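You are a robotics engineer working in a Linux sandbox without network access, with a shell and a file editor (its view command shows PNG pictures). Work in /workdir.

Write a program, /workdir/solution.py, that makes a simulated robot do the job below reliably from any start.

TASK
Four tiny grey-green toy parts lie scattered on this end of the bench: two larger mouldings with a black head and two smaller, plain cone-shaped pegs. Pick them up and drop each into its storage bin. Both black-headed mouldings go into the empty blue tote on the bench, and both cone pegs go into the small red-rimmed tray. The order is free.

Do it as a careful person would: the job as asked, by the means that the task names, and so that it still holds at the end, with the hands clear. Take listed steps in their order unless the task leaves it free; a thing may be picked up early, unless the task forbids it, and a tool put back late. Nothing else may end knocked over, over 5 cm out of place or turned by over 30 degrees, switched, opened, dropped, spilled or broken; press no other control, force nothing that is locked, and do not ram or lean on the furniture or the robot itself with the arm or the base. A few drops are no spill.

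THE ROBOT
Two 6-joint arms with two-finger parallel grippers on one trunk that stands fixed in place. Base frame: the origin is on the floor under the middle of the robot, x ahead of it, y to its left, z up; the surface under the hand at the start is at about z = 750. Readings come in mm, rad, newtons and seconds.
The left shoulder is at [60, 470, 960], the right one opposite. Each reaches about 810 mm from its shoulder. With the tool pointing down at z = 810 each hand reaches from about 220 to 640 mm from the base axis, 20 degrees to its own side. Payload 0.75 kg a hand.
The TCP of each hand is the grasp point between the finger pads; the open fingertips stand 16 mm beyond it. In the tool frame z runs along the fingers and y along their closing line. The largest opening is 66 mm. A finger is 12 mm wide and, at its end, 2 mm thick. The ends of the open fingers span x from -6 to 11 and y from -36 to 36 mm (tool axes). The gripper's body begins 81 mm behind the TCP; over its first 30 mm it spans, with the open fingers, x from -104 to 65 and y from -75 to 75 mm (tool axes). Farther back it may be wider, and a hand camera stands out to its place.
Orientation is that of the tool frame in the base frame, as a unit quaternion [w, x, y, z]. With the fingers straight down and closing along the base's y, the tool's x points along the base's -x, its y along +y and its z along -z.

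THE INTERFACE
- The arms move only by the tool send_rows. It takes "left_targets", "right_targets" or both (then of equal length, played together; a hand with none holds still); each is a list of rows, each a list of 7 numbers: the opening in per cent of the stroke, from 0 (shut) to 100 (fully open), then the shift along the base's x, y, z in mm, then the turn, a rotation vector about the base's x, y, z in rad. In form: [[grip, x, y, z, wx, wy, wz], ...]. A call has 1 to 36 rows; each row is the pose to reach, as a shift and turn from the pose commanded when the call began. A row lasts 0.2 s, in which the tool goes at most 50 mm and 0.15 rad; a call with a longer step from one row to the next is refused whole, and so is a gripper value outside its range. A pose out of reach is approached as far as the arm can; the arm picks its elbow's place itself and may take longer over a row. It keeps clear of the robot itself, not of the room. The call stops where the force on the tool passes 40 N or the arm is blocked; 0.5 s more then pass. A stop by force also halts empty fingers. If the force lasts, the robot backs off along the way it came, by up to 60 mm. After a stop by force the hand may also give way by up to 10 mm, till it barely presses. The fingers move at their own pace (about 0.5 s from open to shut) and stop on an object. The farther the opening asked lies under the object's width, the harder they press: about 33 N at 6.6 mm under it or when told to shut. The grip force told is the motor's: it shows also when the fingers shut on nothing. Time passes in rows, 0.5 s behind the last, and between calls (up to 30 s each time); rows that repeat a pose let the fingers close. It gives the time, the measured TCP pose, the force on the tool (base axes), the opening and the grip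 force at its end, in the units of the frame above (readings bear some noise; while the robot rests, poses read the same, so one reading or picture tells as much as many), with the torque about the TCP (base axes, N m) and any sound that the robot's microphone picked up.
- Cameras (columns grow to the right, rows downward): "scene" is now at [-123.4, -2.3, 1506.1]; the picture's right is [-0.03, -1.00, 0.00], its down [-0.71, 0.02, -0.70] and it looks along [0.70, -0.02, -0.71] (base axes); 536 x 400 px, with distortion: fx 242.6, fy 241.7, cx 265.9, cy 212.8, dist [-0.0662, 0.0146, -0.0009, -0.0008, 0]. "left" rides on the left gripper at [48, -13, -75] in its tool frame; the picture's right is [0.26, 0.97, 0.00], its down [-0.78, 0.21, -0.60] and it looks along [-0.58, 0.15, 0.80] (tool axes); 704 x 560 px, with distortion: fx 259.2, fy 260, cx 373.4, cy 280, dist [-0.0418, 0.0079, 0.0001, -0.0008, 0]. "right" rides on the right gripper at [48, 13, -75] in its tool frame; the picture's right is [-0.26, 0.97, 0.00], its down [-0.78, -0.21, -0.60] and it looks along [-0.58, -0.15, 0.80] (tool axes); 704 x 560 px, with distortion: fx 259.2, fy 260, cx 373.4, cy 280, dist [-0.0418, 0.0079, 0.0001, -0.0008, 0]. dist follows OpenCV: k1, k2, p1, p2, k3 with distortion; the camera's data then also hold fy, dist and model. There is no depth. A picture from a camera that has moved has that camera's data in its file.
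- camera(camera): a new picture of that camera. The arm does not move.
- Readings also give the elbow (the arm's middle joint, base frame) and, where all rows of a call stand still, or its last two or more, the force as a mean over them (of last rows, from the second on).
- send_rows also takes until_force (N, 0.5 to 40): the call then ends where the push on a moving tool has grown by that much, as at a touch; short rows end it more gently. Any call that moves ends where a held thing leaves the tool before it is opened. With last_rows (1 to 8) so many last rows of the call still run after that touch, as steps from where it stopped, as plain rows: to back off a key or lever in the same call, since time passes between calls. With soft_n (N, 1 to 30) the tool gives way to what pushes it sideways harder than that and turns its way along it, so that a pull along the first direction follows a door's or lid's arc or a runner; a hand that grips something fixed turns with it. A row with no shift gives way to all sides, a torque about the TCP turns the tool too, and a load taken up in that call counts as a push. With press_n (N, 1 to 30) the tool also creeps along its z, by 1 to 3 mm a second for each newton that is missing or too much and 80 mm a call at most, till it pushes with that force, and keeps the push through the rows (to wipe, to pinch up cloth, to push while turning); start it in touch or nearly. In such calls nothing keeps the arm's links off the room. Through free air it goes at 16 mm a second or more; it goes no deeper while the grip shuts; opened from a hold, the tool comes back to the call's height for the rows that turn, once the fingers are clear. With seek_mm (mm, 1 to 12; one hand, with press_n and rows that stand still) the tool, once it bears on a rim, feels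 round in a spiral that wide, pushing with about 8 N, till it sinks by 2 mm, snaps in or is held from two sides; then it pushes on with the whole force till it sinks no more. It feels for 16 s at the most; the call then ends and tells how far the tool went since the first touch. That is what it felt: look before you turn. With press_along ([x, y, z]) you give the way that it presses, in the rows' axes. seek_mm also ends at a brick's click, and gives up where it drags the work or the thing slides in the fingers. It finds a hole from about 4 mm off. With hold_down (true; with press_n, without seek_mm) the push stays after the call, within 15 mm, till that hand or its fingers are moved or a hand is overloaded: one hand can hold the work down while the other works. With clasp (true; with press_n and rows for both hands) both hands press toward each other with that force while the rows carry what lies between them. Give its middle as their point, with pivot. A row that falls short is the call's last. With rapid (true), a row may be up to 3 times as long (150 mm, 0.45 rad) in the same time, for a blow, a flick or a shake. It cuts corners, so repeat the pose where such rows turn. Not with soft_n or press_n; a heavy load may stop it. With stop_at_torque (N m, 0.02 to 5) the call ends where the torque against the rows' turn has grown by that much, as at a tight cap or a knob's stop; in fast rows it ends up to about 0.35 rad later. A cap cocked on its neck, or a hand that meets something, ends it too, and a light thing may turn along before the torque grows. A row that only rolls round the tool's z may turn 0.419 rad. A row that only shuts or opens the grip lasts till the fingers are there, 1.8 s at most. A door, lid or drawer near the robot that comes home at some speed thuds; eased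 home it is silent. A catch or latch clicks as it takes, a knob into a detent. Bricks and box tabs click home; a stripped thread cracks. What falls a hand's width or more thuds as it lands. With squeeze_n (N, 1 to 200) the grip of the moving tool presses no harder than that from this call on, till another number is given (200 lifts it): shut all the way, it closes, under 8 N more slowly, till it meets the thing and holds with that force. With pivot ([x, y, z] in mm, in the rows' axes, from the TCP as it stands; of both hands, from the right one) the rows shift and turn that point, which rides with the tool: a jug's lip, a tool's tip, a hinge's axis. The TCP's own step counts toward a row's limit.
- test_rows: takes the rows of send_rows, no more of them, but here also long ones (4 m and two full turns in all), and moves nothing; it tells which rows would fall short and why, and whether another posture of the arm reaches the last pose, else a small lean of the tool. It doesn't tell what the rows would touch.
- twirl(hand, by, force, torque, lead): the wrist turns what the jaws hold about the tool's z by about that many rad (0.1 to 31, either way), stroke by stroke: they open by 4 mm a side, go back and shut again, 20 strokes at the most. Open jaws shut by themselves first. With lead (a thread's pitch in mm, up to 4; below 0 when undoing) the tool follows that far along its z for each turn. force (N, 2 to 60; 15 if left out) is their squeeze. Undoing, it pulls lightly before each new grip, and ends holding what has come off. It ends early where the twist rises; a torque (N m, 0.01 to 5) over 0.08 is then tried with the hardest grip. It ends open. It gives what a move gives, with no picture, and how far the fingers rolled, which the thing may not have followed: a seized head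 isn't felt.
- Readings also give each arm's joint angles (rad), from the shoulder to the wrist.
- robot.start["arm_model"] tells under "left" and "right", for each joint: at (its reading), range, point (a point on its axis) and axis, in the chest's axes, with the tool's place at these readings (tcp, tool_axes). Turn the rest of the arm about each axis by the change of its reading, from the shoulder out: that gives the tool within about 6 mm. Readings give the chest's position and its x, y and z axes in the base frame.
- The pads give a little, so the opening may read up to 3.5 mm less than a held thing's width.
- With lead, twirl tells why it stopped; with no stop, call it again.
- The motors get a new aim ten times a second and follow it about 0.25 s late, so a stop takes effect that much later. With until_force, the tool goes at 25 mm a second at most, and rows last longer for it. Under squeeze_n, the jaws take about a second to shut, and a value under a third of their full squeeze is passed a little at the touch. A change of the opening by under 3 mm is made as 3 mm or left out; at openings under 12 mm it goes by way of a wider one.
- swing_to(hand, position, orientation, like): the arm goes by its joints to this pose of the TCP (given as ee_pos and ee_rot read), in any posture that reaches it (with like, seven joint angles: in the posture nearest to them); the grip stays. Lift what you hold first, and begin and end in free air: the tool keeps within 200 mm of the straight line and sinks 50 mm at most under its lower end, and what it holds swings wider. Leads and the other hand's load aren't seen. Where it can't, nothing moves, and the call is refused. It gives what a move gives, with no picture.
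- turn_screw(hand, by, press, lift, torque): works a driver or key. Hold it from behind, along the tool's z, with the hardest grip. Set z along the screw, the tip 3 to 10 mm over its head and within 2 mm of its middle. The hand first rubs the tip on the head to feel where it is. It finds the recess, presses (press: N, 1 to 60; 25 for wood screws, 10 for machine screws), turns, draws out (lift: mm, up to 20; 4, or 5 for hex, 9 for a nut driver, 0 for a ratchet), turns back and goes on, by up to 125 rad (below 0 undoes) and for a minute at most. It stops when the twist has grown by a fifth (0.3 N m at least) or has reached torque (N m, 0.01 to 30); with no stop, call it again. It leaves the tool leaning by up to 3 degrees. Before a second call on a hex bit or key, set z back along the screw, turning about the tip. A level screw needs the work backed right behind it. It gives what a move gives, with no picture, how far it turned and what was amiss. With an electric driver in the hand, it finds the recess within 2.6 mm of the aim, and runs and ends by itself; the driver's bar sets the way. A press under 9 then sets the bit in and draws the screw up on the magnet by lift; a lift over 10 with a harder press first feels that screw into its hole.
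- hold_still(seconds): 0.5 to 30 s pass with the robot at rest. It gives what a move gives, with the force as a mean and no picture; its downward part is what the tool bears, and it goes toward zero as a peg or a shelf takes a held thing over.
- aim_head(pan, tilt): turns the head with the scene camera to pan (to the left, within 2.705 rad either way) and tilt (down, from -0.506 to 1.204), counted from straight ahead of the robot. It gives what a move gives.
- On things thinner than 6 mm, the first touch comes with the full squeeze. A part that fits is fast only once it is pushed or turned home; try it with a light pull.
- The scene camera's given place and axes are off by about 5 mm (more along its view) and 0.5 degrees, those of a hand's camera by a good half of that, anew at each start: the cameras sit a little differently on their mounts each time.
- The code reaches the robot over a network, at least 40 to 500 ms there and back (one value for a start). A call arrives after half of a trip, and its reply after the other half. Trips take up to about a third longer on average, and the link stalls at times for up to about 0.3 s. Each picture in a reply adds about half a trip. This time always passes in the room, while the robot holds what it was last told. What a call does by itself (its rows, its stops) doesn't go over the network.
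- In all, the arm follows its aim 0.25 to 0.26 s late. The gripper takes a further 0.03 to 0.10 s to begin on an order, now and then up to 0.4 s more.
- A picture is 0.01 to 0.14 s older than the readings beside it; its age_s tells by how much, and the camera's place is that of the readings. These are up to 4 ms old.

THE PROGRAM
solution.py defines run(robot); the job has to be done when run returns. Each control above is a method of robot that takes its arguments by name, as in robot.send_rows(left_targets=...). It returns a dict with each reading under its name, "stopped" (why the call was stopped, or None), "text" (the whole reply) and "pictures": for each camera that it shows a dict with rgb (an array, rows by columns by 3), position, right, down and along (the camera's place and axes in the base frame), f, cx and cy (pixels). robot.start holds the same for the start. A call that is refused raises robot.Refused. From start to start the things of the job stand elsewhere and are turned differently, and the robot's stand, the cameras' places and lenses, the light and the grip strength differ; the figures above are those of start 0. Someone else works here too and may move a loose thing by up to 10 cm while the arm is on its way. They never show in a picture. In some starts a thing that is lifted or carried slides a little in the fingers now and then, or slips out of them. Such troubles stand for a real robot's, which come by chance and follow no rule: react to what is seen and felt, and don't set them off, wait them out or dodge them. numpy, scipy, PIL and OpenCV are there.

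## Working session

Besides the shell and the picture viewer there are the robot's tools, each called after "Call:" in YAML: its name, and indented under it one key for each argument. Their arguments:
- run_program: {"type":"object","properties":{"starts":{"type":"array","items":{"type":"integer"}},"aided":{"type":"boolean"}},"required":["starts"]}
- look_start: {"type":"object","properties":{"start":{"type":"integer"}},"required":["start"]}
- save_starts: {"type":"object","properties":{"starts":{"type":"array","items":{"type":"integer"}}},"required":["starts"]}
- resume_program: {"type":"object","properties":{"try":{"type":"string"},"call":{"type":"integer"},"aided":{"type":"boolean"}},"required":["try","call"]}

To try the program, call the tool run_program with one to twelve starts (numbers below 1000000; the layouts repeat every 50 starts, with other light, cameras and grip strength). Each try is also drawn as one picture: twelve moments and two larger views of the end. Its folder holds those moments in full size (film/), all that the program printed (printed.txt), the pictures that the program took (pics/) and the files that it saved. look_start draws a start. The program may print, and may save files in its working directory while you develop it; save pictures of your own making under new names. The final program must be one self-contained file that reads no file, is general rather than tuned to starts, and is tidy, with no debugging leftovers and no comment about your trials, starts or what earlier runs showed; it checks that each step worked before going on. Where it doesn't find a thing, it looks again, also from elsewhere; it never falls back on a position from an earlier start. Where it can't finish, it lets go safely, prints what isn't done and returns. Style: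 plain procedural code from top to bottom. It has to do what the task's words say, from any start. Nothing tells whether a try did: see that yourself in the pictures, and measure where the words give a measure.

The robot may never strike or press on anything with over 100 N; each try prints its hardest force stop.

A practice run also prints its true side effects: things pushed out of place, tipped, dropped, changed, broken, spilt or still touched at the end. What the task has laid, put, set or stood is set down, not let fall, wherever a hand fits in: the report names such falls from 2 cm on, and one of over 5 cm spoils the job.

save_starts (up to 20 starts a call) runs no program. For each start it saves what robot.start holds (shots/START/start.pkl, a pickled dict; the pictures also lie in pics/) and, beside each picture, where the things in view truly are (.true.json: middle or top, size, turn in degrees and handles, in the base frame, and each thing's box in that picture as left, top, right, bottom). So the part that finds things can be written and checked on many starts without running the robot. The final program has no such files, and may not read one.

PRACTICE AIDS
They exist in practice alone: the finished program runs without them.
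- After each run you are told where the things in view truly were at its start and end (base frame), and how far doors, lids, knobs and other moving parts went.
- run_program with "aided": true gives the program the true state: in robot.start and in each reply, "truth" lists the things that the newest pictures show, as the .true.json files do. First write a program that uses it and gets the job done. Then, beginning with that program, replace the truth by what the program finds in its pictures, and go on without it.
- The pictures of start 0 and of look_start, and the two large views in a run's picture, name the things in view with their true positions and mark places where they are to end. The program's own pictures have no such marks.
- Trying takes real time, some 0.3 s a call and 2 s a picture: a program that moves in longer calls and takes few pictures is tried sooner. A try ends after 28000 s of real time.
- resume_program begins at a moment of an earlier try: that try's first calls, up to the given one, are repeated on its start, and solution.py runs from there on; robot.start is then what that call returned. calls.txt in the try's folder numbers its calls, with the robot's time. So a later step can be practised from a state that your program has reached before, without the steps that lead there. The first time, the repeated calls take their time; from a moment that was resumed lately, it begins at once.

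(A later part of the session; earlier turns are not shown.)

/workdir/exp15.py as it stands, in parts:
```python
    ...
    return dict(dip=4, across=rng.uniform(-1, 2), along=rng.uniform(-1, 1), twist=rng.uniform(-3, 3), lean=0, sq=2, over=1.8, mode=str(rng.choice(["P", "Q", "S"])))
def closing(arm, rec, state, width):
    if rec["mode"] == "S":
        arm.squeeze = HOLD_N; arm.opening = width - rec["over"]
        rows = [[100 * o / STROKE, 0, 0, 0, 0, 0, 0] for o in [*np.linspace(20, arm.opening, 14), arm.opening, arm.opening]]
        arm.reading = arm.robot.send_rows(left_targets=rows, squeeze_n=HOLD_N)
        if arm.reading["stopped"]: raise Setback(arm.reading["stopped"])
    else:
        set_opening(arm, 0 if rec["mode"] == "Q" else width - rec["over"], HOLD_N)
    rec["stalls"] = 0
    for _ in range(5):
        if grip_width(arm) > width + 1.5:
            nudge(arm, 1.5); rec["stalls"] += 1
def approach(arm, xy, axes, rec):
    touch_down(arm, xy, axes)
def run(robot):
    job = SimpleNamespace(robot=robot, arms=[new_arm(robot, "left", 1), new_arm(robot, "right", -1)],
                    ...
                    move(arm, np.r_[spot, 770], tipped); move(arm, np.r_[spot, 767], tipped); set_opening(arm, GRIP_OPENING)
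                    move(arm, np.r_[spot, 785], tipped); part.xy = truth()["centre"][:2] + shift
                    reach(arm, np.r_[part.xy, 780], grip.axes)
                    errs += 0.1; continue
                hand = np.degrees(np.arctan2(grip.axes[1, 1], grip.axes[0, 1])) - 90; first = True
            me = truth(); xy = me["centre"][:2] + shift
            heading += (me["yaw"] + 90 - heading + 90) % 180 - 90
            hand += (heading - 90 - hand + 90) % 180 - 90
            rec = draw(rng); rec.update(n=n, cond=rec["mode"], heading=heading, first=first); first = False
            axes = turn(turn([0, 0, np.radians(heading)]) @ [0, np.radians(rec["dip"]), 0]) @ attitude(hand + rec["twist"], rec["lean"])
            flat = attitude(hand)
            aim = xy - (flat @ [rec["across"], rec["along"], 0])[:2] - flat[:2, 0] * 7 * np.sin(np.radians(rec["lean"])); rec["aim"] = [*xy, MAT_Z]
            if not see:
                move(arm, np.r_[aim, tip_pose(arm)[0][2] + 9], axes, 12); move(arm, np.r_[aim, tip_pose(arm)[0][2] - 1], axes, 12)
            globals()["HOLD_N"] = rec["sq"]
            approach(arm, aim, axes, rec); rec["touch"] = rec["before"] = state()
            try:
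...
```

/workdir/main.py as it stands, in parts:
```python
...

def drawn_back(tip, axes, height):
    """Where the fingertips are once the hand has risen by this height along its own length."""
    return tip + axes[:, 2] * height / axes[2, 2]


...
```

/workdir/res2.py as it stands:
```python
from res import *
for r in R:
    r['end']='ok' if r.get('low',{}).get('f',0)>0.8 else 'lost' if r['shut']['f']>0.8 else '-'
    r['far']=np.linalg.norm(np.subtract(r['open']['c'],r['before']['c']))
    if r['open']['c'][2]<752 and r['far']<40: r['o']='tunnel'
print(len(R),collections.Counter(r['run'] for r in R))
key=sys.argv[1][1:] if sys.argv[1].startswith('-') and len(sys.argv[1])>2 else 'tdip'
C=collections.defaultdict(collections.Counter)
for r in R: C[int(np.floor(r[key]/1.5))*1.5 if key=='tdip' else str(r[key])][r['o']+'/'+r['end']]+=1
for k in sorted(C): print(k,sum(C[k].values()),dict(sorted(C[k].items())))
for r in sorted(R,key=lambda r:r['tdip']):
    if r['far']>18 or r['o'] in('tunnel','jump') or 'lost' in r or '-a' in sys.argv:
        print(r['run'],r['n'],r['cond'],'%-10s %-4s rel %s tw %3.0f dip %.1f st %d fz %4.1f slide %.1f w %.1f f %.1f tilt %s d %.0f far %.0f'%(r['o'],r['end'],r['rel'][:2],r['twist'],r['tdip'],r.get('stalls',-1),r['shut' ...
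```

```bash
cd /workdir && ls runs/*/res.jsonl | head -30; python3 res3.py $(ls -d runs/028*) | cut -c1-220 | head -50
```

```text
runs/025_start17/res.jsonl
runs/027_start117/res.jsonl
runs/027_start120/res.jsonl
runs/027_start126/res.jsonl
runs/027_start129/res.jsonl
runs/027_start135/res.jsonl
runs/027_start66/res.jsonl
runs/027_start72/res.jsonl
runs/027_start82/res.jsonl
runs/028_start107/res.jsonl
runs/028_start117/res.jsonl
runs/028_start120/res.jsonl
runs/028_start126/res.jsonl
runs/028_start129/res.jsonl
runs/028_start135/res.jsonl
runs/028_start137/res.jsonl
runs/028_start54/res.jsonl
runs/028_start56/res.jsonl
runs/028_start66/res.jsonl
runs/028_start72/res.jsonl
runs/028_start82/res.jsonl
345 {'107': 20, '117': 38, '120': 40, '126': 19, '129': 33, '135': 23, '137': 28, '54': 38, '56': 36, '66': 16, '72': 33, '82': 21}
P 114 {'held/lost': 7, 'held/ok': 91, 'other/-': 9, 'other/ok': 1, 'overturned/ok': 4, 'tunnel/-': 2} spikes 6 f [1.9 3.2 4.1 4.6] dur 2.3
Q 111 {'held/lost': 8, 'held/ok': 88, 'other/-': 4, 'other/ok': 1, 'overturned/ok': 6, 'tunnel/ok': 3, 'upright/ok': 1} spikes 5 f [ 2.   3.3  4.3 23.2] dur 2.4
S 120 {'held/lost': 11, 'held/ok': 92, 'other/-': 8, 'overturned/ok': 5, 'tunnel/-': 3, 'upright/-': 1} spikes 8 f [2.4 3.5 4.3 8.5] dur 4.4
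117 13 P held       ok   rel [-3.8  0.1] tw  -2 dip 3.5 st 0 fz -0.5 slide 1.1 w [13.0, 13.0, 13.0] f 3.2 tilt [87, 87, 86, 82] d 2 far 51 
120 4 P held       ok   rel [-0.5 -1.3] tw  -2 dip 4.6 st 0 fz -0.7 slide 0.1 w [13.1, 13.1, 13.1] f 3.2 tilt [84, 83, 85, 82] d 1 far 63 
120 7 P other      ok   rel [ 0.6 -0.6] tw   2 dip 4.0 st 0 fz -1.3 slide 0.5 w [13.2, 13.2, 13.2] f 0.5 tilt [83, 83, 83, 82] d 1 far 54 
120 9 P other      -    rel [-1.9 -0.1] tw  -2 dip 3.9 st -1 fz -0.4 slide 1.8 w [12.1] f 0.2 tilt [81, 82] d 2 far 4 row 2 (left hand): the force on th
120 12 P other      -    rel [-1.3 -1.6] tw  -2 dip 3.8 st -1 fz  0.4 slide 1.5 w [13.3] f 0.0 tilt [81, 82] d 3 far 15 row 1 (left hand): the force on th
126 2 P other      -    rel [-0.6 -1.4] tw   2 dip 4.0 st -1 fz  3.2 slide 0.8 w [13.2] f 0.4 tilt [81, 82] d 3 far 172 row 1 (left hand): the force on th
135 18 P held       lost rel [-2.  -2.5] tw   0 dip 4.4 st -1 fz  2.4 slide 1.2 w [12.5] f 0.9 tilt [80, 180] d 2 far 6 row 2 (left hand): the force on th
137 7 P other      -    rel [-2.1 -0.8] tw   1 dip 3.7 st -1 fz  2.6 slide 1.6 w [13.2] f 0.2 tilt [81, 82] d 2 far 50 row 1 (left hand): the force on th
66 0 P tunnel     -    rel [-0.4  0.2] tw   1 dip 4.0 st 0 fz  0.7 slide 1.0 w [12.0, 12.0] f 0.0 tilt [90, 90, 90] d 5 far 5 
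72 25 P held       ok   rel [-2.  -0.6] tw   2 dip 4.4 st 0 fz -0.5 slide 1.1 w [13.3, 13.3, 13.3] f 2.3 tilt [86, 84, 87, 82] d 1 far 62 
72 31 P other      -    rel [-0.1 -0.3] tw   0 dip 3.7 st -1 fz -3.0 slide 1.4 w [12.2] f 0.6 tilt [81, 82] d 2 far 6 row 2 (left hand): the force on th
82 15 P tunnel     -    rel [-1.6 -3.1] tw   2 dip 3.3 st 0 fz  0.6 slide 2.5 w [11.0, 11.0] f 0.1 tilt [90, 90, 90] d 5 far 5 
120 6 Q tunnel     ok   rel [-3.9 -2.9] tw   0 dip 4.2 st 0 fz  0.9 slide 3.5 w [0.0, 0.0, 0.0] f 12.6 tilt [90, 90, 90, 90] d 8 far 8 
120 37 Q other      -    rel [-1.4 -0.8] tw  -1 dip 3.9 st -1 fz  2.4 slide 4.7 w [1.7] f 0.1 tilt [82, 82] d 7 far 7 row 1 (left hand): the force on th
129 18 Q other      -    rel [-1.7 -1.4] tw   2 dip 3.8 st -1 fz -1.1 slide 2.0 w [13.3] f 0.0 tilt [82, 82] d 2 far 4 row 1 (left hand): the force on th
135 6 Q overturned ok   rel [-3.1  0.4] tw   2 dip 4.1 st 0 fz -0.9 slide 1.8 w [13.1, 13.1, 13.1] f 4.3 tilt [105, 105, 105, 82] d 3 far 90 
135 12 Q held       lost rel [-0.7 -1.1] tw   0 dip 3.8 st -1 fz  1.0 slide 0.7 w [12.5] f 1.9 tilt [81, 82] d 2 far 9 row 1 (left hand): the force on th
137 24 Q tunnel     ok   rel [1.2 0.2] tw   2 dip 3.7 st 0 fz  0.9 slide 1.3 w [0.0, 0.0, 0.0] f 20.4 tilt [90, 90, 90, 90] d 8 far 8 
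54 24 Q held       ok   rel [-1.4 -0.1] tw   3 dip 4.1 st 0 fz -0.2 slide 2.3 w [13.3, 13.3, 13.3] f 3.6 tilt [64, 64, 65, 82] d 2 far 755 
56 14 Q other      -    rel [0.2 1.2] tw  -3 dip 3.9 st -1 fz  3.8 slide 4.8 w [4.0] f 0.2 tilt [82, 82] d 5 far 5 row 1 (left hand): the force on th
56 29 Q other      -    rel [ 0.2 -0.3] tw   1 dip 3.5 st -1 fz -0.2 slide 1.4 w [11.6] f 0.2 tilt [82, 0] d 1 far 11 row 1 (left hand): the force on th
66 15 Q tunnel     ok   rel [-2.1 -2.6] tw   2 dip 3.4 st 0 fz  2.4 slide 0.9 w [0.0, 0.0, 0.0] f 17.1 tilt [90, 90, 90, 90] d 6 far 6 
107 19 S tunnel     -    rel [0.5 2.1] tw  -0 dip 4.3 st -1 fz  1.8 slide 4.4 w [12.0] f 0.0 tilt [90, 90] d 7 far 7 row 16 (left hand): the force on t
117 8 S tunnel     -    rel [-0.4  0.7] tw  -1 dip 4.0 st -1 fz -0.4 slide 1.9 w [11.0] f 0.1 tilt [90, 90] d 5 far 5 row 10 (left hand): the force on t
126 17 S other      -    rel [ 0.5 -4.7] tw   1 dip 3.4 st -1 fz  0.3 slide 5.7 w [13.0] f 0.0 tilt [5, 5] d 18 far 25 row 15 (left hand): the force on t
135 22 S other      -    rel [1.8 1.4] tw   2 dip 3.5 st -1 fz -1.0 slide 3.9 w [13.1] f 0.2 tilt [59, 60] d 3 far 14 row 14 (left hand): the force on t
137 4 S held       lost rel [-0.9 -0.5] tw  -0 dip 3.8 st -1 fz -1.1 slide 1.7 w [10.9] f 3.3 tilt [82, 82] d 2 far 2 row 13 (left hand): the force on t
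137 27 S tunnel     -    rel [-1.2  0.2] tw  -2 dip 4.0 st -1 fz -0.3 slide 2.4 w [11.9] f 0.1 tilt [90, 90] d 5 far 5 row 14 (left hand): the force on t
54 5 S held       lost rel [ 0.9 -2.5] tw  -2 dip 3.7 st -1 fz  0.5 slide 1.5 w [12.6] f 3.8 tilt [81, 82] d 3 far 4 row 12 (left hand): the force on t
54 32 S other      -    rel [-1.8 -0.2] tw   2 dip 3.7 st -1 fz -1.1 slide 1.2 w [12.2] f 0.1 tilt [81, 82] d 2 far 5 row 13 (left hand): the force on t
```

```bash
cd /workdir && python3 res2.py $(ls -d runs/027*) | cut -c1-220 | head -40; for r in 023 024 025 020; do echo == $r; python3 res.py $(ls -d runs/$r*) 2>&1 | cut -c1-260 | tail -12; done
```

```text
179 Counter({'027_start82': 45, '027_start120': 42, '027_start126': 35, '027_start135': 15, '027_start72': 15, '027_start117': 14, '027_start66': 7, '027_start129': 6})
-1.5 13 {'held/lost': 1, 'other/-': 1, 'overturned/ok': 7, 'upright/-': 4}
0.0 27 {'held/ok': 6, 'jump/-': 1, 'other/-': 4, 'overturned/ok': 9, 'upright/-': 7}
1.5 31 {'held/lost': 1, 'held/ok': 9, 'jump/-': 1, 'other/-': 6, 'overturned/ok': 12, 'upright/-': 2}
3.0 24 {'held/lost': 3, 'held/ok': 17, 'other/-': 3, 'overturned/ok': 1}
4.5 16 {'held/ok': 14, 'other/-': 1, 'overturned/ok': 1}
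6.0 30 {'held/lost': 3, 'held/ok': 22, 'other/-': 5}
7.5 19 {'held/lost': 9, 'held/ok': 6, 'other/-': 3, 'overturned/ok': 1}
9.0 19 {'held/lost': 8, 'held/ok': 2, 'other/-': 9}
027_start135 6 R overturned ok   rel [ 3.9 -1.4] tw   4 dip -0.7 st 0 fz  0.1 slide 1.2 w 13.1 f 3.3 tilt [100, 101, 99, 82] d 3 far 146 
027_start82 1 R overturned ok   rel [-1.3 -1.1] tw  -2 dip -0.6 st 0 fz  3.2 slide 3.7 w 12.9 f 3.9 tilt [117, 118, 118, 82] d 4 far 43 
027_start82 39 R jump       -    rel [ 2.2 -2.3] tw   3 dip 0.4 st 0 fz  1.2 slide 1.5 w 12.2 f 0.0 tilt [78, 78, 78] d 38 far 38 
027_start135 4 R held       ok   rel [2.9 0.7] tw   3 dip 0.5 st 0 fz -0.8 slide 1.7 w 13.1 f 4.1 tilt [84, 84, 85, 82] d 2 far 28 
027_start72 8 R overturned ok   rel [-2.8 -2.2] tw  -4 dip 0.7 st 0 fz -0.5 slide 0.5 w 13.7 f 2.8 tilt [103, 102, 104, 82] d 5 far 118 
027_start120 1 R overturned ok   rel [-0.2 -1.6] tw  -2 dip 0.7 st 0 fz -3.0 slide 0.6 w 13.2 f 2.6 tilt [113, 114, 112, 82] d 3 far 78 
027_start126 34 R other      -    rel [-1.4  0.6] tw   2 dip 1.5 st 0 fz  0.5 slide 0.4 w 10.8 f 0.0 tilt [82, 82, 82] d 27 far 27 
027_start82 44 R jump       -    rel [-3.  -2.2] tw  -4 dip 1.6 st 0 fz  1.1 slide 0.5 w 12.2 f 0.1 tilt [82, 82, 82] d 48 far 48 
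027_start82 5 R overturned ok   rel [-4.4  0.1] tw  -2 dip 1.6 st 0 fz -0.2 slide 1.1 w 12.9 f 4.1 tilt [110, 110, 110, 82] d 3 far 29 
027_start120 32 R other      -    rel [ 0.7 -0.3] tw   2 dip 2.0 st 0 fz -0.7 slide 0.7 w 11.0 f 0.1 tilt [180, 180, 180] d 20 far 20 
027_start117 3 R other      -    rel [-1.   0.5] tw  -5 dip 2.7 st 0 fz  0.8 slide 1.6 w 10.4 f 0.1 tilt [180, 180, 180] d 29 far 29 
027_start82 33 R other      -    rel [ 4.4 -6. ] tw  -4 dip 3.0 st -1 fz  1.4 slide 8.2 w 10.3 f 0.1 tilt [4, 3] d 24 far 32  3 (left hand): the force on the tool passed its limit a
027_start129 3 R held       ok   rel [ 1.3 -1.2] tw  -4 dip 3.7 st 0 fz  0.3 slide 0.6 w 13.0 f 4.0 tilt [85, 85, 85, 82] d 2 far 24 
027_start120 6 R held       ok   rel [-2.7  0.7] tw  -2 dip 3.8 st 0 fz -0.4 slide 0.9 w 13.1 f 3.3 tilt [82, 82, 83, 82] d 1 far 21 
027_start126 6 R other      -    rel [-0.1 -0.2] tw  -3 dip 3.8 st -1 fz -0.3 slide 2.9 w 11.2 f 0.0 tilt [82, 82] d 4 far 4  3 (left hand): the held thing left the tool; the comman
027_start82 8 R held       lost rel [ 0.5 -1.5] tw  -3 dip 3.8 st 0 fz  0.7 slide 0.8 w 12.9 f 3.0 tilt [84, 83, 82] d 2 far 3  3 (left hand): the held thing left the tool; the comman
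027_start117 1 R held       ok   rel [1.5 1.5] tw   1 dip 4.1 st 0 fz  0.3 slide 0.6 w 13.0 f 3.6 tilt [85, 85, 84, 82] d 2 far 20 
027_start82 35 R held       ok   rel [ 1.7 -0.6] tw   2 dip 4.8 st 0 fz -1.0 slide 0.1 w 13.3 f 1.5 tilt [83, 84, 85, 82] d 1 far 22 
027_start117 4 R held       ok   rel [-2.3  0.2] tw  -2 dip 4.9 st 0 fz  0.2 slide 0.6 w 13.2 f 2.7 tilt [84, 83, 86, 82] d 2 far 33 
027_start126 1 R held       ok   rel [-1.8  0.7] tw   1 dip 5.4 st 0 fz  0.0 slide 0.6 w 13.0 f 3.3 tilt [83, 83, 83, 82] d 1 far 37 
027_start72 1 R held       ok   rel [-3.7 -1.8] tw   2 dip 5.5 st 0 fz -3.5 slide 0.6 w 13.3 f 3.2 tilt [73, 73, 72, 82] d 4 far 18 
027_start120 15 R held       ok   rel [1.  1.2] tw   2 dip 6.3 st 0 fz -0.5 slide 0.8 w 13.4 f 1.8 tilt [74, 73, 75, 82] d 3 far 19 
027_start117 10 R held       lost rel [-2.5 -0.9] tw  -3 dip 6.3 st 0 fz -0.8 slide 0.3 w 12.8 f 4.1 tilt [81, 82] d 1 far 6  5 (left hand): the held thing left the tool; the comman
027_start120 30 R held       lost rel [ 0.1 -1.4] tw  -2 dip 6.5 st 0 fz  0.5 slide 1.0 w 13.1 f 3.7 tilt [78, 82] d 3 far 6  4 (left hand): the held thing left the tool; the comman
027_start120 37 R held       ok   rel [-1.7  1. ] tw   4 dip 6.6 st 0 fz -0.2 slide 0.5 w 13.0 f 3.8 tilt [81, 81, 82, 82] d 2 far 34 
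027_start126 14 R held       ok   rel [-2.1 -2.3] tw   5 dip 7.2 st 0 fz -0.6 slide 1.5 w 13.0 f 2.9 tilt [81, 81, 80, 82] d 3 far 29 
027_start135 8 R held       lost rel [-1.2  2.7] tw  -2 dip 7.3 st 0 fz  1.8 slide 0.4 w 13.1 f 4.0 tilt [82, 80, 82] d 3 far 1  3 (left hand): the held thing left the tool; the comman
027_start82 29 R held       lost rel [-4.1  1.6] tw   1 dip 8.0 st 0 fz  1.3 slide 0.5 w 12.9 f 3.5 tilt [82, 82] d 1 far 4  4 (left hand): the held thing left the tool; the comman
027_start120 2 R other      -    rel [-2.3 -0.3] tw  -5 dip 8.1 st -1 fz  1.8 slide 0.9 w 11.5 f 0.4 tilt [62, 82] d 2 far 11  3 (left hand): the held thing left the tool; the comman
027_start117 0 R held       lost rel [-0.2  1.9] tw  -4 dip 8.4 st 0 fz  2.5 slide 2.4 w 13.0 f 3.9 tilt [82, 82] d 1 far 8  6 (left hand): the held thing left the tool; the comman
027_start126 26 R held       lost rel [ 0.4 -0.6] tw   1 dip 8.5 st 0 fz  1.5 slide 0.8 w 13.2 f 2.4 tilt [82, 82] d 1 far 3  5 (left hand): the held thing left the tool; the comman
== 023
Traceback (most recent call last):
  File "/workdir/res.py", line 6, in <module>
    for l in open(run+'/res.jsonl'):
             ~~~~^^^^^^^^^^^^^^^^^^
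FileNotFoundError: [Errno 2] No such file or directory: 'runs/023_start113/res.jsonl'
== 024
Traceback (most recent call last):
  File "/workdir/res.py", line 6, in <module>
    for l in open(run+'/res.jsonl'):
             ~~~~^^^^^^^^^^^^^^^^^^
FileNotFoundError: [Errno 2] No such file or directory: 'runs/024_start66/res.jsonl'
== 025
('A', 3.5) 25 {'held/carried': 24, 'overturned/carried': 1} lift [-0.1  0.2  0.3] stalls [0. 0. 0.]
('B', 3.5) 25 {'overturned/carried': 3, 'held/carried': 19, 'held/lostlift': 1, 'upright/-': 1, 'upright/lostlift': 1} lift [-0.6 -0.3 -0.1] stalls [0. 0. 2.]
('C', 3.5) 25 {'held/carried': 13, 'other/-': 12} lift [1.  1.4 2.1] stalls [0. 0. 0.]
== 020
Traceback (most recent call last):
  File "/workdir/res.py", line 6, in <module>
    for l in open(run+'/res.jsonl'):
             ~~~~^^^^^^^^^^^^^^^^^^
FileNotFoundError: [Errno 2] No such file or directory: 'runs/020_start113/res.jsonl'
```

```bash
cd /workdir && for d in runs/013_start17 runs/014_start17 runs/015_start17 runs/016_start17 runs/017_start17 runs/018_start117 runs/020_start113 runs/023_start113 runs/024_start66; do echo "== $d $(ls $d | tr '\n' ' ')"; wc -l $d/printed.txt; done; ls -la exp*.py closings.py cl*.py census*.py | awk '{print $5,$8,$9}'; cat closings.py | head -40
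```

```text
== runs/013_start17 calls.txt film film.png log.pkl pics printed.txt solution.py trace.txt 
2 runs/013_start17/printed.txt
== runs/014_start17 calls.txt film film.png log.pkl pics printed.txt solution.py trace.txt 
36 runs/014_start17/printed.txt
== runs/015_start17 calls.txt film film.png log.pkl pics printed.txt solution.py trace.txt 
0 runs/015_start17/printed.txt
== runs/016_start17 calls.txt film film.png log.pkl pics printed.txt solution.py trace.txt 
0 runs/016_start17/printed.txt
== runs/017_start17 calls.txt film film.png log.pkl pics printed.txt solution.py trace.txt 
27 runs/017_start17/printed.txt
== runs/018_start117 calls.txt film film.png log.pkl pics printed.txt solution.py trace.txt 
27 runs/018_start117/printed.txt
== runs/020_start113 calls.txt film film.png log.pkl pics printed.txt solution.py trace.txt 
14 runs/020_start113/printed.txt
== runs/023_start113 calls.txt film film.png log.pkl pics printed.txt solution.py trace.txt 
0 runs/023_start113/printed.txt
== runs/024_start66 calls.txt film film.png log.pkl pics printed.txt solution.py trace.txt 
0 runs/024_start66/printed.txt
1879 07:24 census.py
1318 07:25 census2.py
1528 00:37 cl2.py
996 01:00 cl3.py
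1906 04:08 cl4.py
2257 04:08 cl5.py
724 10:13 cl6.py
672 20:48 closeup.py
2075 00:59 closings.py
2075 00:59 closings.py
3414 20:42 exp1.py
1608 04:08 exp10.py
1848 06:04 exp11.py
2157 06:48 exp12.py
7126 08:51 exp13.py
6899 09:12 exp14.py
7983 10:14 exp15.py
4413 20:49 exp2.py
4664 21:06 exp3.py
1033 21:35 exp4.py
1891 23:49 exp5.py
1804 01:01 exp6.py
1582 01:44 exp7.py
1555 02:31 exp8.py
1773 03:18 exp9.py
import pickle,sys,glob,numpy as np
from scipy.spatial.transform import Rotation
np.set_printoptions(precision=1,suppress=True,linewidth=200)
for run in sys.argv[1:]:
    try: L=pickle.load(open(run+'/log.pkl','rb'))
    except Exception: continue
    last={'left':100,'right':100}; prev=None
    for i,(n,k,r) in enumerate(L):
        for name in last:
            rows=k.get(name+'_targets') if n=='send_rows' else None
            if not rows: continue
            if rows[-1][0]<30 and last[name]>30 and prev:
                p=np.array(r[name+'_ee_pos']); w,x,y,z=r[name+'_ee_rot']; A=Rotation.from_quat([x,y,z,w]).as_matrix()
                ps=[t for t in prev if 'peg' in t['name'] or 'mould' in t['name']]
                if ps and p[2]<790:
                    t=min(ps,key=lambda t:np.linalg.norm(t['centre'][:2]-p[:2]))
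                    qs=[u for u in r['truth'] if u['name']==t['name'] and all(u['centre']!=o['centre'] for o in ps if o is not t)]
                    if qs:
                        u=min(qs,key=lambda u:np.linalg.norm(np.subtract(u['centre'],t['centre'])))
                        cl=np.degrees(np.arctan2(A[1,1],A[0,1])); off=90 if 'peg' in t['name'] else 0
                        tw=lambda t:(cl-t['yaw']-off+90)%180-90
                        d=A.T@np.subtract(u['centre'],t['centre']); lean=np.degrees(np.arcsin(-A[2,0]))
                        later=[]
                        for j in range(i+1,len(L)):
                            rr=L[j][1].get(name+'_targets') if L[j][0]=='send_rows' else None
                            if rr:
                                if rr[-1][0]>30: break
                                later.append((L[j][2][name+'_grip_width'],L[j][2][name+'_finger_force']))
                        print(run[5:],i,name[0],t['name'][:1],'sq',k.get('squeeze_n'),'twist %4.0f->%4.0f tilt %d->%d lean %3.0f'%(tw(t),tw(u),t['tilt'],u['tilt'],lean),'d',d[:2],'w',r[name+'_grip_width'],'f',r[name+'_finger_force'],'later',later[:1],later[-1:])
            last[name]=rows[-1][0]
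        if r.get('truth'): prev=r['truth']
```

```bash
cd /workdir && cat runs/014_start17/printed.txt | cut -c1-200 | head -40; cat runs/017_start17/printed.txt | cut -c1-200 | head -30; cat exp10.py; cat exp11.py
```

```text
Traceback (most recent call last):
  File "solution.py", line 933, in run
    pick_up(job, arm, part)
    ~~~~~~~^^^^^^^^^^^^^^^^
  File "solution.py", line 821, in pick_up
    arm.last_grip = lower_onto(job, arm, part)
                    ~~~~~~~~~~^^^^^^^^^^^^^^^^
  File "solution.py", line 775, in lower_onto
    grip, sighting = line_up(job, arm, part)
                     ~~~~~~~^^^^^^^^^^^^^^^^
  File "solution.py", line 735, in line_up
    travel(job, arm, grip.tip + [0, 0, 95], grip.axes)
    ~~~~~~^^^^^^^^^^^^^^^^^^^^^^^^^^^^^^^^^^^^^^^^^^^^
  File "solution.py", line 589, in travel
    reach(arm, np.r_[tip[:2], max(tip[2], safe_z)], axes)
    ~~~~~^^^^^^^^^^^^^^^^^^^^^^^^^^^^^^^^^^^^^^^^^^^^^^^^
  File "solution.py", line 168, in reach
    raise Setback(f"the {arm.name} hand stays {miss:.0f} mm short of its aim")
<run_path>.Setback: the left hand stays 48 mm short of its aim

During handling of the above exception, another exception occurred:

Traceback (most recent call last):
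  File "solution.py", line 982, in run
    _inner(rec)
    ~~~~~~^^^^^
  File "solution.py", line 942, in run
    travel(job, arm, np.r_[home + [40, -40], 930], attitude(0))
    ~~~~~~^^^^^^^^^^^^^^^^^^^^^^^^^^^^^^^^^^^^^^^^^^^^^^^^^^^^^
  File "solution.py", line 589, in travel
    reach(arm, np.r_[tip[:2], max(tip[2], safe_z)], axes)
    ~~~~~^^^^^^^^^^^^^^^^^^^^^^^^^^^^^^^^^^^^^^^^^^^^^^^^
  File "solution.py", line 168, in reach
    raise Setback(f"the {arm.name} hand stays {miss:.0f} mm short of its aim")
<run_path>.Setback: the left hand stays 140 mm short of its aim

Traceback (most recent call last):
  File "solution.py", line 996, in run
    _inner(rec)
    ~~~~~~^^^^^
  File "solution.py", line 948, in run
    pick_up(job, arm, part)
    ~~~~~~~^^^^^^^^^^^^^^^^
  File "solution.py", line 837, in pick_up
    arm.last_grip = lower_onto(job, arm, part)
                    ~~~~~~~~~~^^^^^^^^^^^^^^^^
  File "solution.py", line 803, in lower_onto
    touch_down(arm, part.xy + aim, grip.axes)
    ~~~~~~~~~~^^^^^^^^^^^^^^^^^^^^^^^^^^^^^^^
  File "solution.py", line 768, in touch_down
    move(arm, np.r_[xy, z - 2], axes)
    ~~~~^^^^^^^^^^^^^^^^^^^^^^^^^^^^^
  File "solution.py", line 159, in move
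    send(arm, [row * min(1, i / count) for i in range(1, count + 3)])
    ~~~~^^^^^^^^^^^^^^^^^^^^^^^^^^^^^^^^^^^^^^^^^^^^^^^^^^^^^^^^^^^^^
  File "solution.py", line 151, in send
    arm.reading = arm.robot.send_rows(**targets(arm, rows), squeeze_n=squeeze)
                  ~~~~~~~~~~~~~~~~~~~^^^^^^^^^^^^^^^^^^^^^^^^^^^^^^^^^^^^^^^^^
  File "solution.py", line 975, in g
    if len(s.log) > 1300: raise RuntimeError('cap')
                          ^^^^^^^^^^^^^^^^^^^^^^^^^
RuntimeError: cap


N = 44; CONDS = [(2, 3), (2, 5)]
def run(robot):
    job = SimpleNamespace(robot=robot, arms=[new_arm(robot, "left", 1), new_arm(robot, "right", -1)], bins=new_bins(), parts=[])
    take_stock(job, False)
    rng = np.random.default_rng(int(job.parts[0].xy[0]))
    arm = job.arms[0]; park(other_arm(job, arm))
    part = sorted([p for p in job.parts if p.kind == "peg"], key=lambda p: -p.xy[1])[0]
    globals()["follow_bins"] = lambda *a: None
    home = np.array([front_of_bins(job) - 110, part.xy[1] + 10])
    for n in range(N):
        sq, dip = CONDS[n % len(CONDS)]
        globals()["HOLD_N"] = sq; SHAPES[1].dip = dip
        dbg("TRIAL", n, sq, dip)
        try:
            pick_up(job, arm, part)
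            rise(arm, 35)
            upright = grip_width(arm) < 7.5
            end = SimpleNamespace(tip=np.r_[home + rng.uniform(-12, 12, 2), MAT_Z], axes=attitude(rng.uniform(-70, 30), 0))
            move(arm, end.tip + [0, 0, 40], end.axes); dbg("carried", grip_width(arm))
            set_down(arm, end); part.xy = end.tip[:2]
        except (Setback, robot.Refused) as e:
            dbg("FAIL", e)
            set_opening(arm, GRIP_OPENING)
            travel(job, arm, np.r_[home + [40, -40], 930], attitude(0))
            if "no clear" in str(e) or follow_part(job, arm, part, look(arm), 200) is None:
                take_stock(job, False); park(other_arm(job, arm))
                mine = [p for p in job.parts if p.kind == "peg" and not stored(job, p) and grips(job, arm, p)]
                if not mine: return
                part = min(mine, key=lambda p: distance(p.xy, home))

def run(robot):
    job = SimpleNamespace(robot=robot, arms=[new_arm(robot, "left", 1), new_arm(robot, "right", -1)], bins=new_bins(), parts=[], head=SimpleNamespace(robot=robot, name="scene", cast=(0, 0)))
    real = find_bin
    globals()["find_bin"] = lambda box, view: view.red.shape[1] > 600 and real(box, view)
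    take_stock(job, False)
    globals()["find_bin"] = real
    rng = np.random.default_rng(int(job.parts[0].xy[0]))
    arm = job.arms[1]; park(other_arm(job, arm))
    part = sorted([p for p in job.parts if p.kind == "moulding"], key=lambda p: p.xy[1])[0]
    globals()["follow_bins"] = lambda *a: None
    home = np.array([front_of_bins(job) - 105, -90])
    for n in range(22):
        dbg("TRIAL", n); dbg("FETCH", part.kind, part.xy, arm.name)
        try:
            part.failed_axes = []
            pick_up(job, arm, part)
            rise(arm, 35)
            tip = np.r_[home + rng.uniform(-12, 12, 2), MAT_Z + rng.uniform(35, 100)]
            move(arm, tip, attitude(rng.uniform(-20, 60), rng.uniform(0, 30))); dbg("carried", grip_width(arm))
            set_opening(arm, GRIP_OPENING); part.xy = tip[:2]
            r = robot.hold_still(seconds=1)
            dbg("!! dropped from %.0f" % (tip[2] - MAT_Z))
            travel(job, arm, np.r_[home + [40, 0], 900], attitude(0))
            s = sight_part(job, part, look(arm), 130)
            if s is None: raise Setback("lost")
            part.xy, part.fits = s.xy, s.fits
        except (Setback, robot.Refused) as e:
            dbg("!! FAIL", e)
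            set_opening(arm, GRIP_OPENING)
            take_stock(job, False); park(other_arm(job, arm))
            mine = [p for p in job.parts if p.kind == "moulding" and not stored(job, p) and grips(job, arm, p)]
            if not mine: return
            part = min(mine, key=lambda p: distance(p.xy, home))
```

```bash
cd /workdir && cat census.py; python3 census.py runs/01[0-8]* runs/020* 2>&1 | cut -c1-220 | tail -40
```

```text
import pickle,numpy as np,re,glob,sys,collections
from scipy.spatial.transform import Rotation
np.set_printoptions(precision=1,suppress=True,linewidth=220)
rows=[]
for run in sys.argv[1:]:
    try: L=pickle.load(open(run+'/log.pkl','rb')); tr=open(run+'/trace.txt').read().split('\n')
    except Exception: continue
    cond=''
    for j,l in enumerate(tr):
        if 'TRIAL' in l: cond=' '.join(l.split()[3:])
        m=re.match(r'\s*(\d+) shut',l)
        if not m: continue
        i=int(m.group(1)); name='left' if 'left_targets' in L[i][1] else 'right'; r=L[i][2]
        if 'truth' not in r: continue
        p=np.array(r[name+'_ee_pos']); w,x,y,z=r[name+'_ee_rot']; A=Rotation.from_quat([x,y,z,w]).as_matrix()
        ps=[t for t in L[i-1][2]['truth'] if 'peg' in t['name']]
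        if not ps: continue
        t0=min(ps,key=lambda t:np.linalg.norm(t['centre']-p))
        if np.linalg.norm(t0['centre']-p)>35 or not 70<t0['tilt']<95: continue
        others=[t['centre'] for t in ps if t is not t0]
        c=[t for t in r['truth'] if 'peg' in t['name'] and t['centre'] not in others]; u=min(c,key=lambda t:np.linalg.norm(t['centre']-p))
        d=np.linalg.norm(np.subtract(u['centre'],t0['centre'])); f=r[name+'_finger_force']; w=r[name+'_grip_width']
        out='tunnel' if u['centre'][2]<752 and d<40 else 'jump' if d>45 else 'stall' if w>15 else 'held' if (f>0.8 and d<9 and 60<u['tilt']<96) else 'overturned' if (f>0.8 and d<9 and w>11.5) else 'upright' if u['tilt']>165 and d<15 else 'other'
        rows.append(dict(run=run,i=i,cond=cond,out=out,d=d,tilt=u['tilt'],f=f,w=w,sq=L[i][1].get('squeeze_n'),tg=L[i][1][name+'_targets'][-1][0]*.66))
if __name__=='__main__':
    C=collections.defaultdict(collections.Counter)
    for r in rows: C[(r['run'][5:8],r['cond'],r['sq'],round(r['tg']/3)*3)][r['out']]+=1
    for k in C: print(k,sum(C[k].values()),dict(C[k]))
('010', '', 7, 0) 9 {'held': 3, 'upright': 2, 'other': 1, 'jump': 1, 'overturned': 2}
('011', '', 7, 0) 7 {'upright': 1, 'overturned': 4, 'jump': 1, 'held': 1}
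('012', '1', 1, 0) 9 {'held': 2, 'overturned': 2, 'stall': 4, 'other': 1}
('012', '2', 2, 0) 9 {'overturned': 4, 'held': 1, 'stall': 2, 'upright': 2}
('012', '3', 3, 0) 10 {'upright': 3, 'held': 2, 'other': 1, 'overturned': 4}
('012', '4.5', 4.5, 0) 10 {'other': 2, 'held': 1, 'stall': 1, 'overturned': 3, 'upright': 3}
('013', '', 2, 6) 10 {'upright': 2, 'held': 1, 'other': 1, 'overturned': 6}
('014', '1 0', 1, 6) 15 {'overturned': 5, 'stall': 4, 'held': 3, 'upright': 2, 'other': 1}
('014', '1 90', 1, 6) 12 {'stall': 1, 'held': 7, 'other': 4}
('014', '1.4 0', 1.4, 6) 7 {'overturned': 5, 'held': 2}
('014', '1.4 90', 1.4, 6) 9 {'stall': 1, 'held': 5, 'other': 3}
('014', '1 90', 1, 3) 1 {'held': 1}
('015', '2 9', 2, 6) 24 {'held': 23, 'other': 1}
('015', '2 14', 2, 6) 35 {'other': 27, 'held': 8}
('015', '2 5', 2, 6) 12 {'held': 10, 'other': 1, 'overturned': 1}
('016', '2 0', 2, 12) 20 {'overturned': 12, 'held': 5, 'jump': 1, 'upright': 2}
('016', '2 2', 2, 12) 17 {'held': 11, 'other': 2, 'upright': 1, 'overturned': 3}
('016', '2 4', 2, 12) 20 {'held': 18, 'other': 2}
('017', '90 -5.3', 2, 9) 16 {'held': 5, 'other': 8, 'jump': 2, 'stall': 1}
('017', '70 -3.8', 2, 9) 12 {'other': 5, 'stall': 1, 'held': 6}
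('017', '90 -3.8', 2, 9) 19 {'other': 12, 'held': 7}
('017', '90 -5.3', 2, 6) 3 {'other': 3}
('017', '70 -3.8', 2, 6) 1 {'held': 1}
('017', '90 -3.8', 2, 6) 4 {'jump': 2, 'held': 1, 'other': 1}
('018', '2 3', 2, 12) 33 {'overturned': 3, 'upright': 3, 'held': 24, 'other': 3}
('018', '2 5', 2, 12) 28 {'held': 26, 'tunnel': 1, 'other': 1}
```

```bash
cd /workdir && python3 - <<'E'
s=open('exp15.py').read()
a=s.index('def draw'); b=s.index('def closing')
s=s[:a]+'''CONDS = dict(A=(6, 0, 28), B=(4, 10, 28), C=(6.5, 0, 21), D=(2.3, 10, 28), E=(6, 10, 21))
def draw(rng):
    cond = str(rng.choice(list(CONDS))); dip, twist, opening = CONDS[cond]
    return dict(cond=cond, dip=dip, across=rng.uniform(-1, 2), along=rng.uniform(-1, 1), twist=rng.choice([-1, 1]) * twist + rng.uniform(-2, 2), lean=0, sq=2, over=1.8, mode="P", opening=opening)
'''+s[b:]
s=s.replace('rec.update(n=n, cond=rec["mode"], heading','rec.update(n=n, heading')
s=s.replace('''def approach(arm, xy, axes, rec):
    touch_down''','''def approach(arm, xy, axes, rec):
    arm.opening = rec["opening"]
    touch_down''')
open('exp16.py','w').write(s)
E
cat main.py exp16.py > solution.py && python3 -c "import ast;ast.parse(open('solution.py').read())"
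```

```text
(no output)
```

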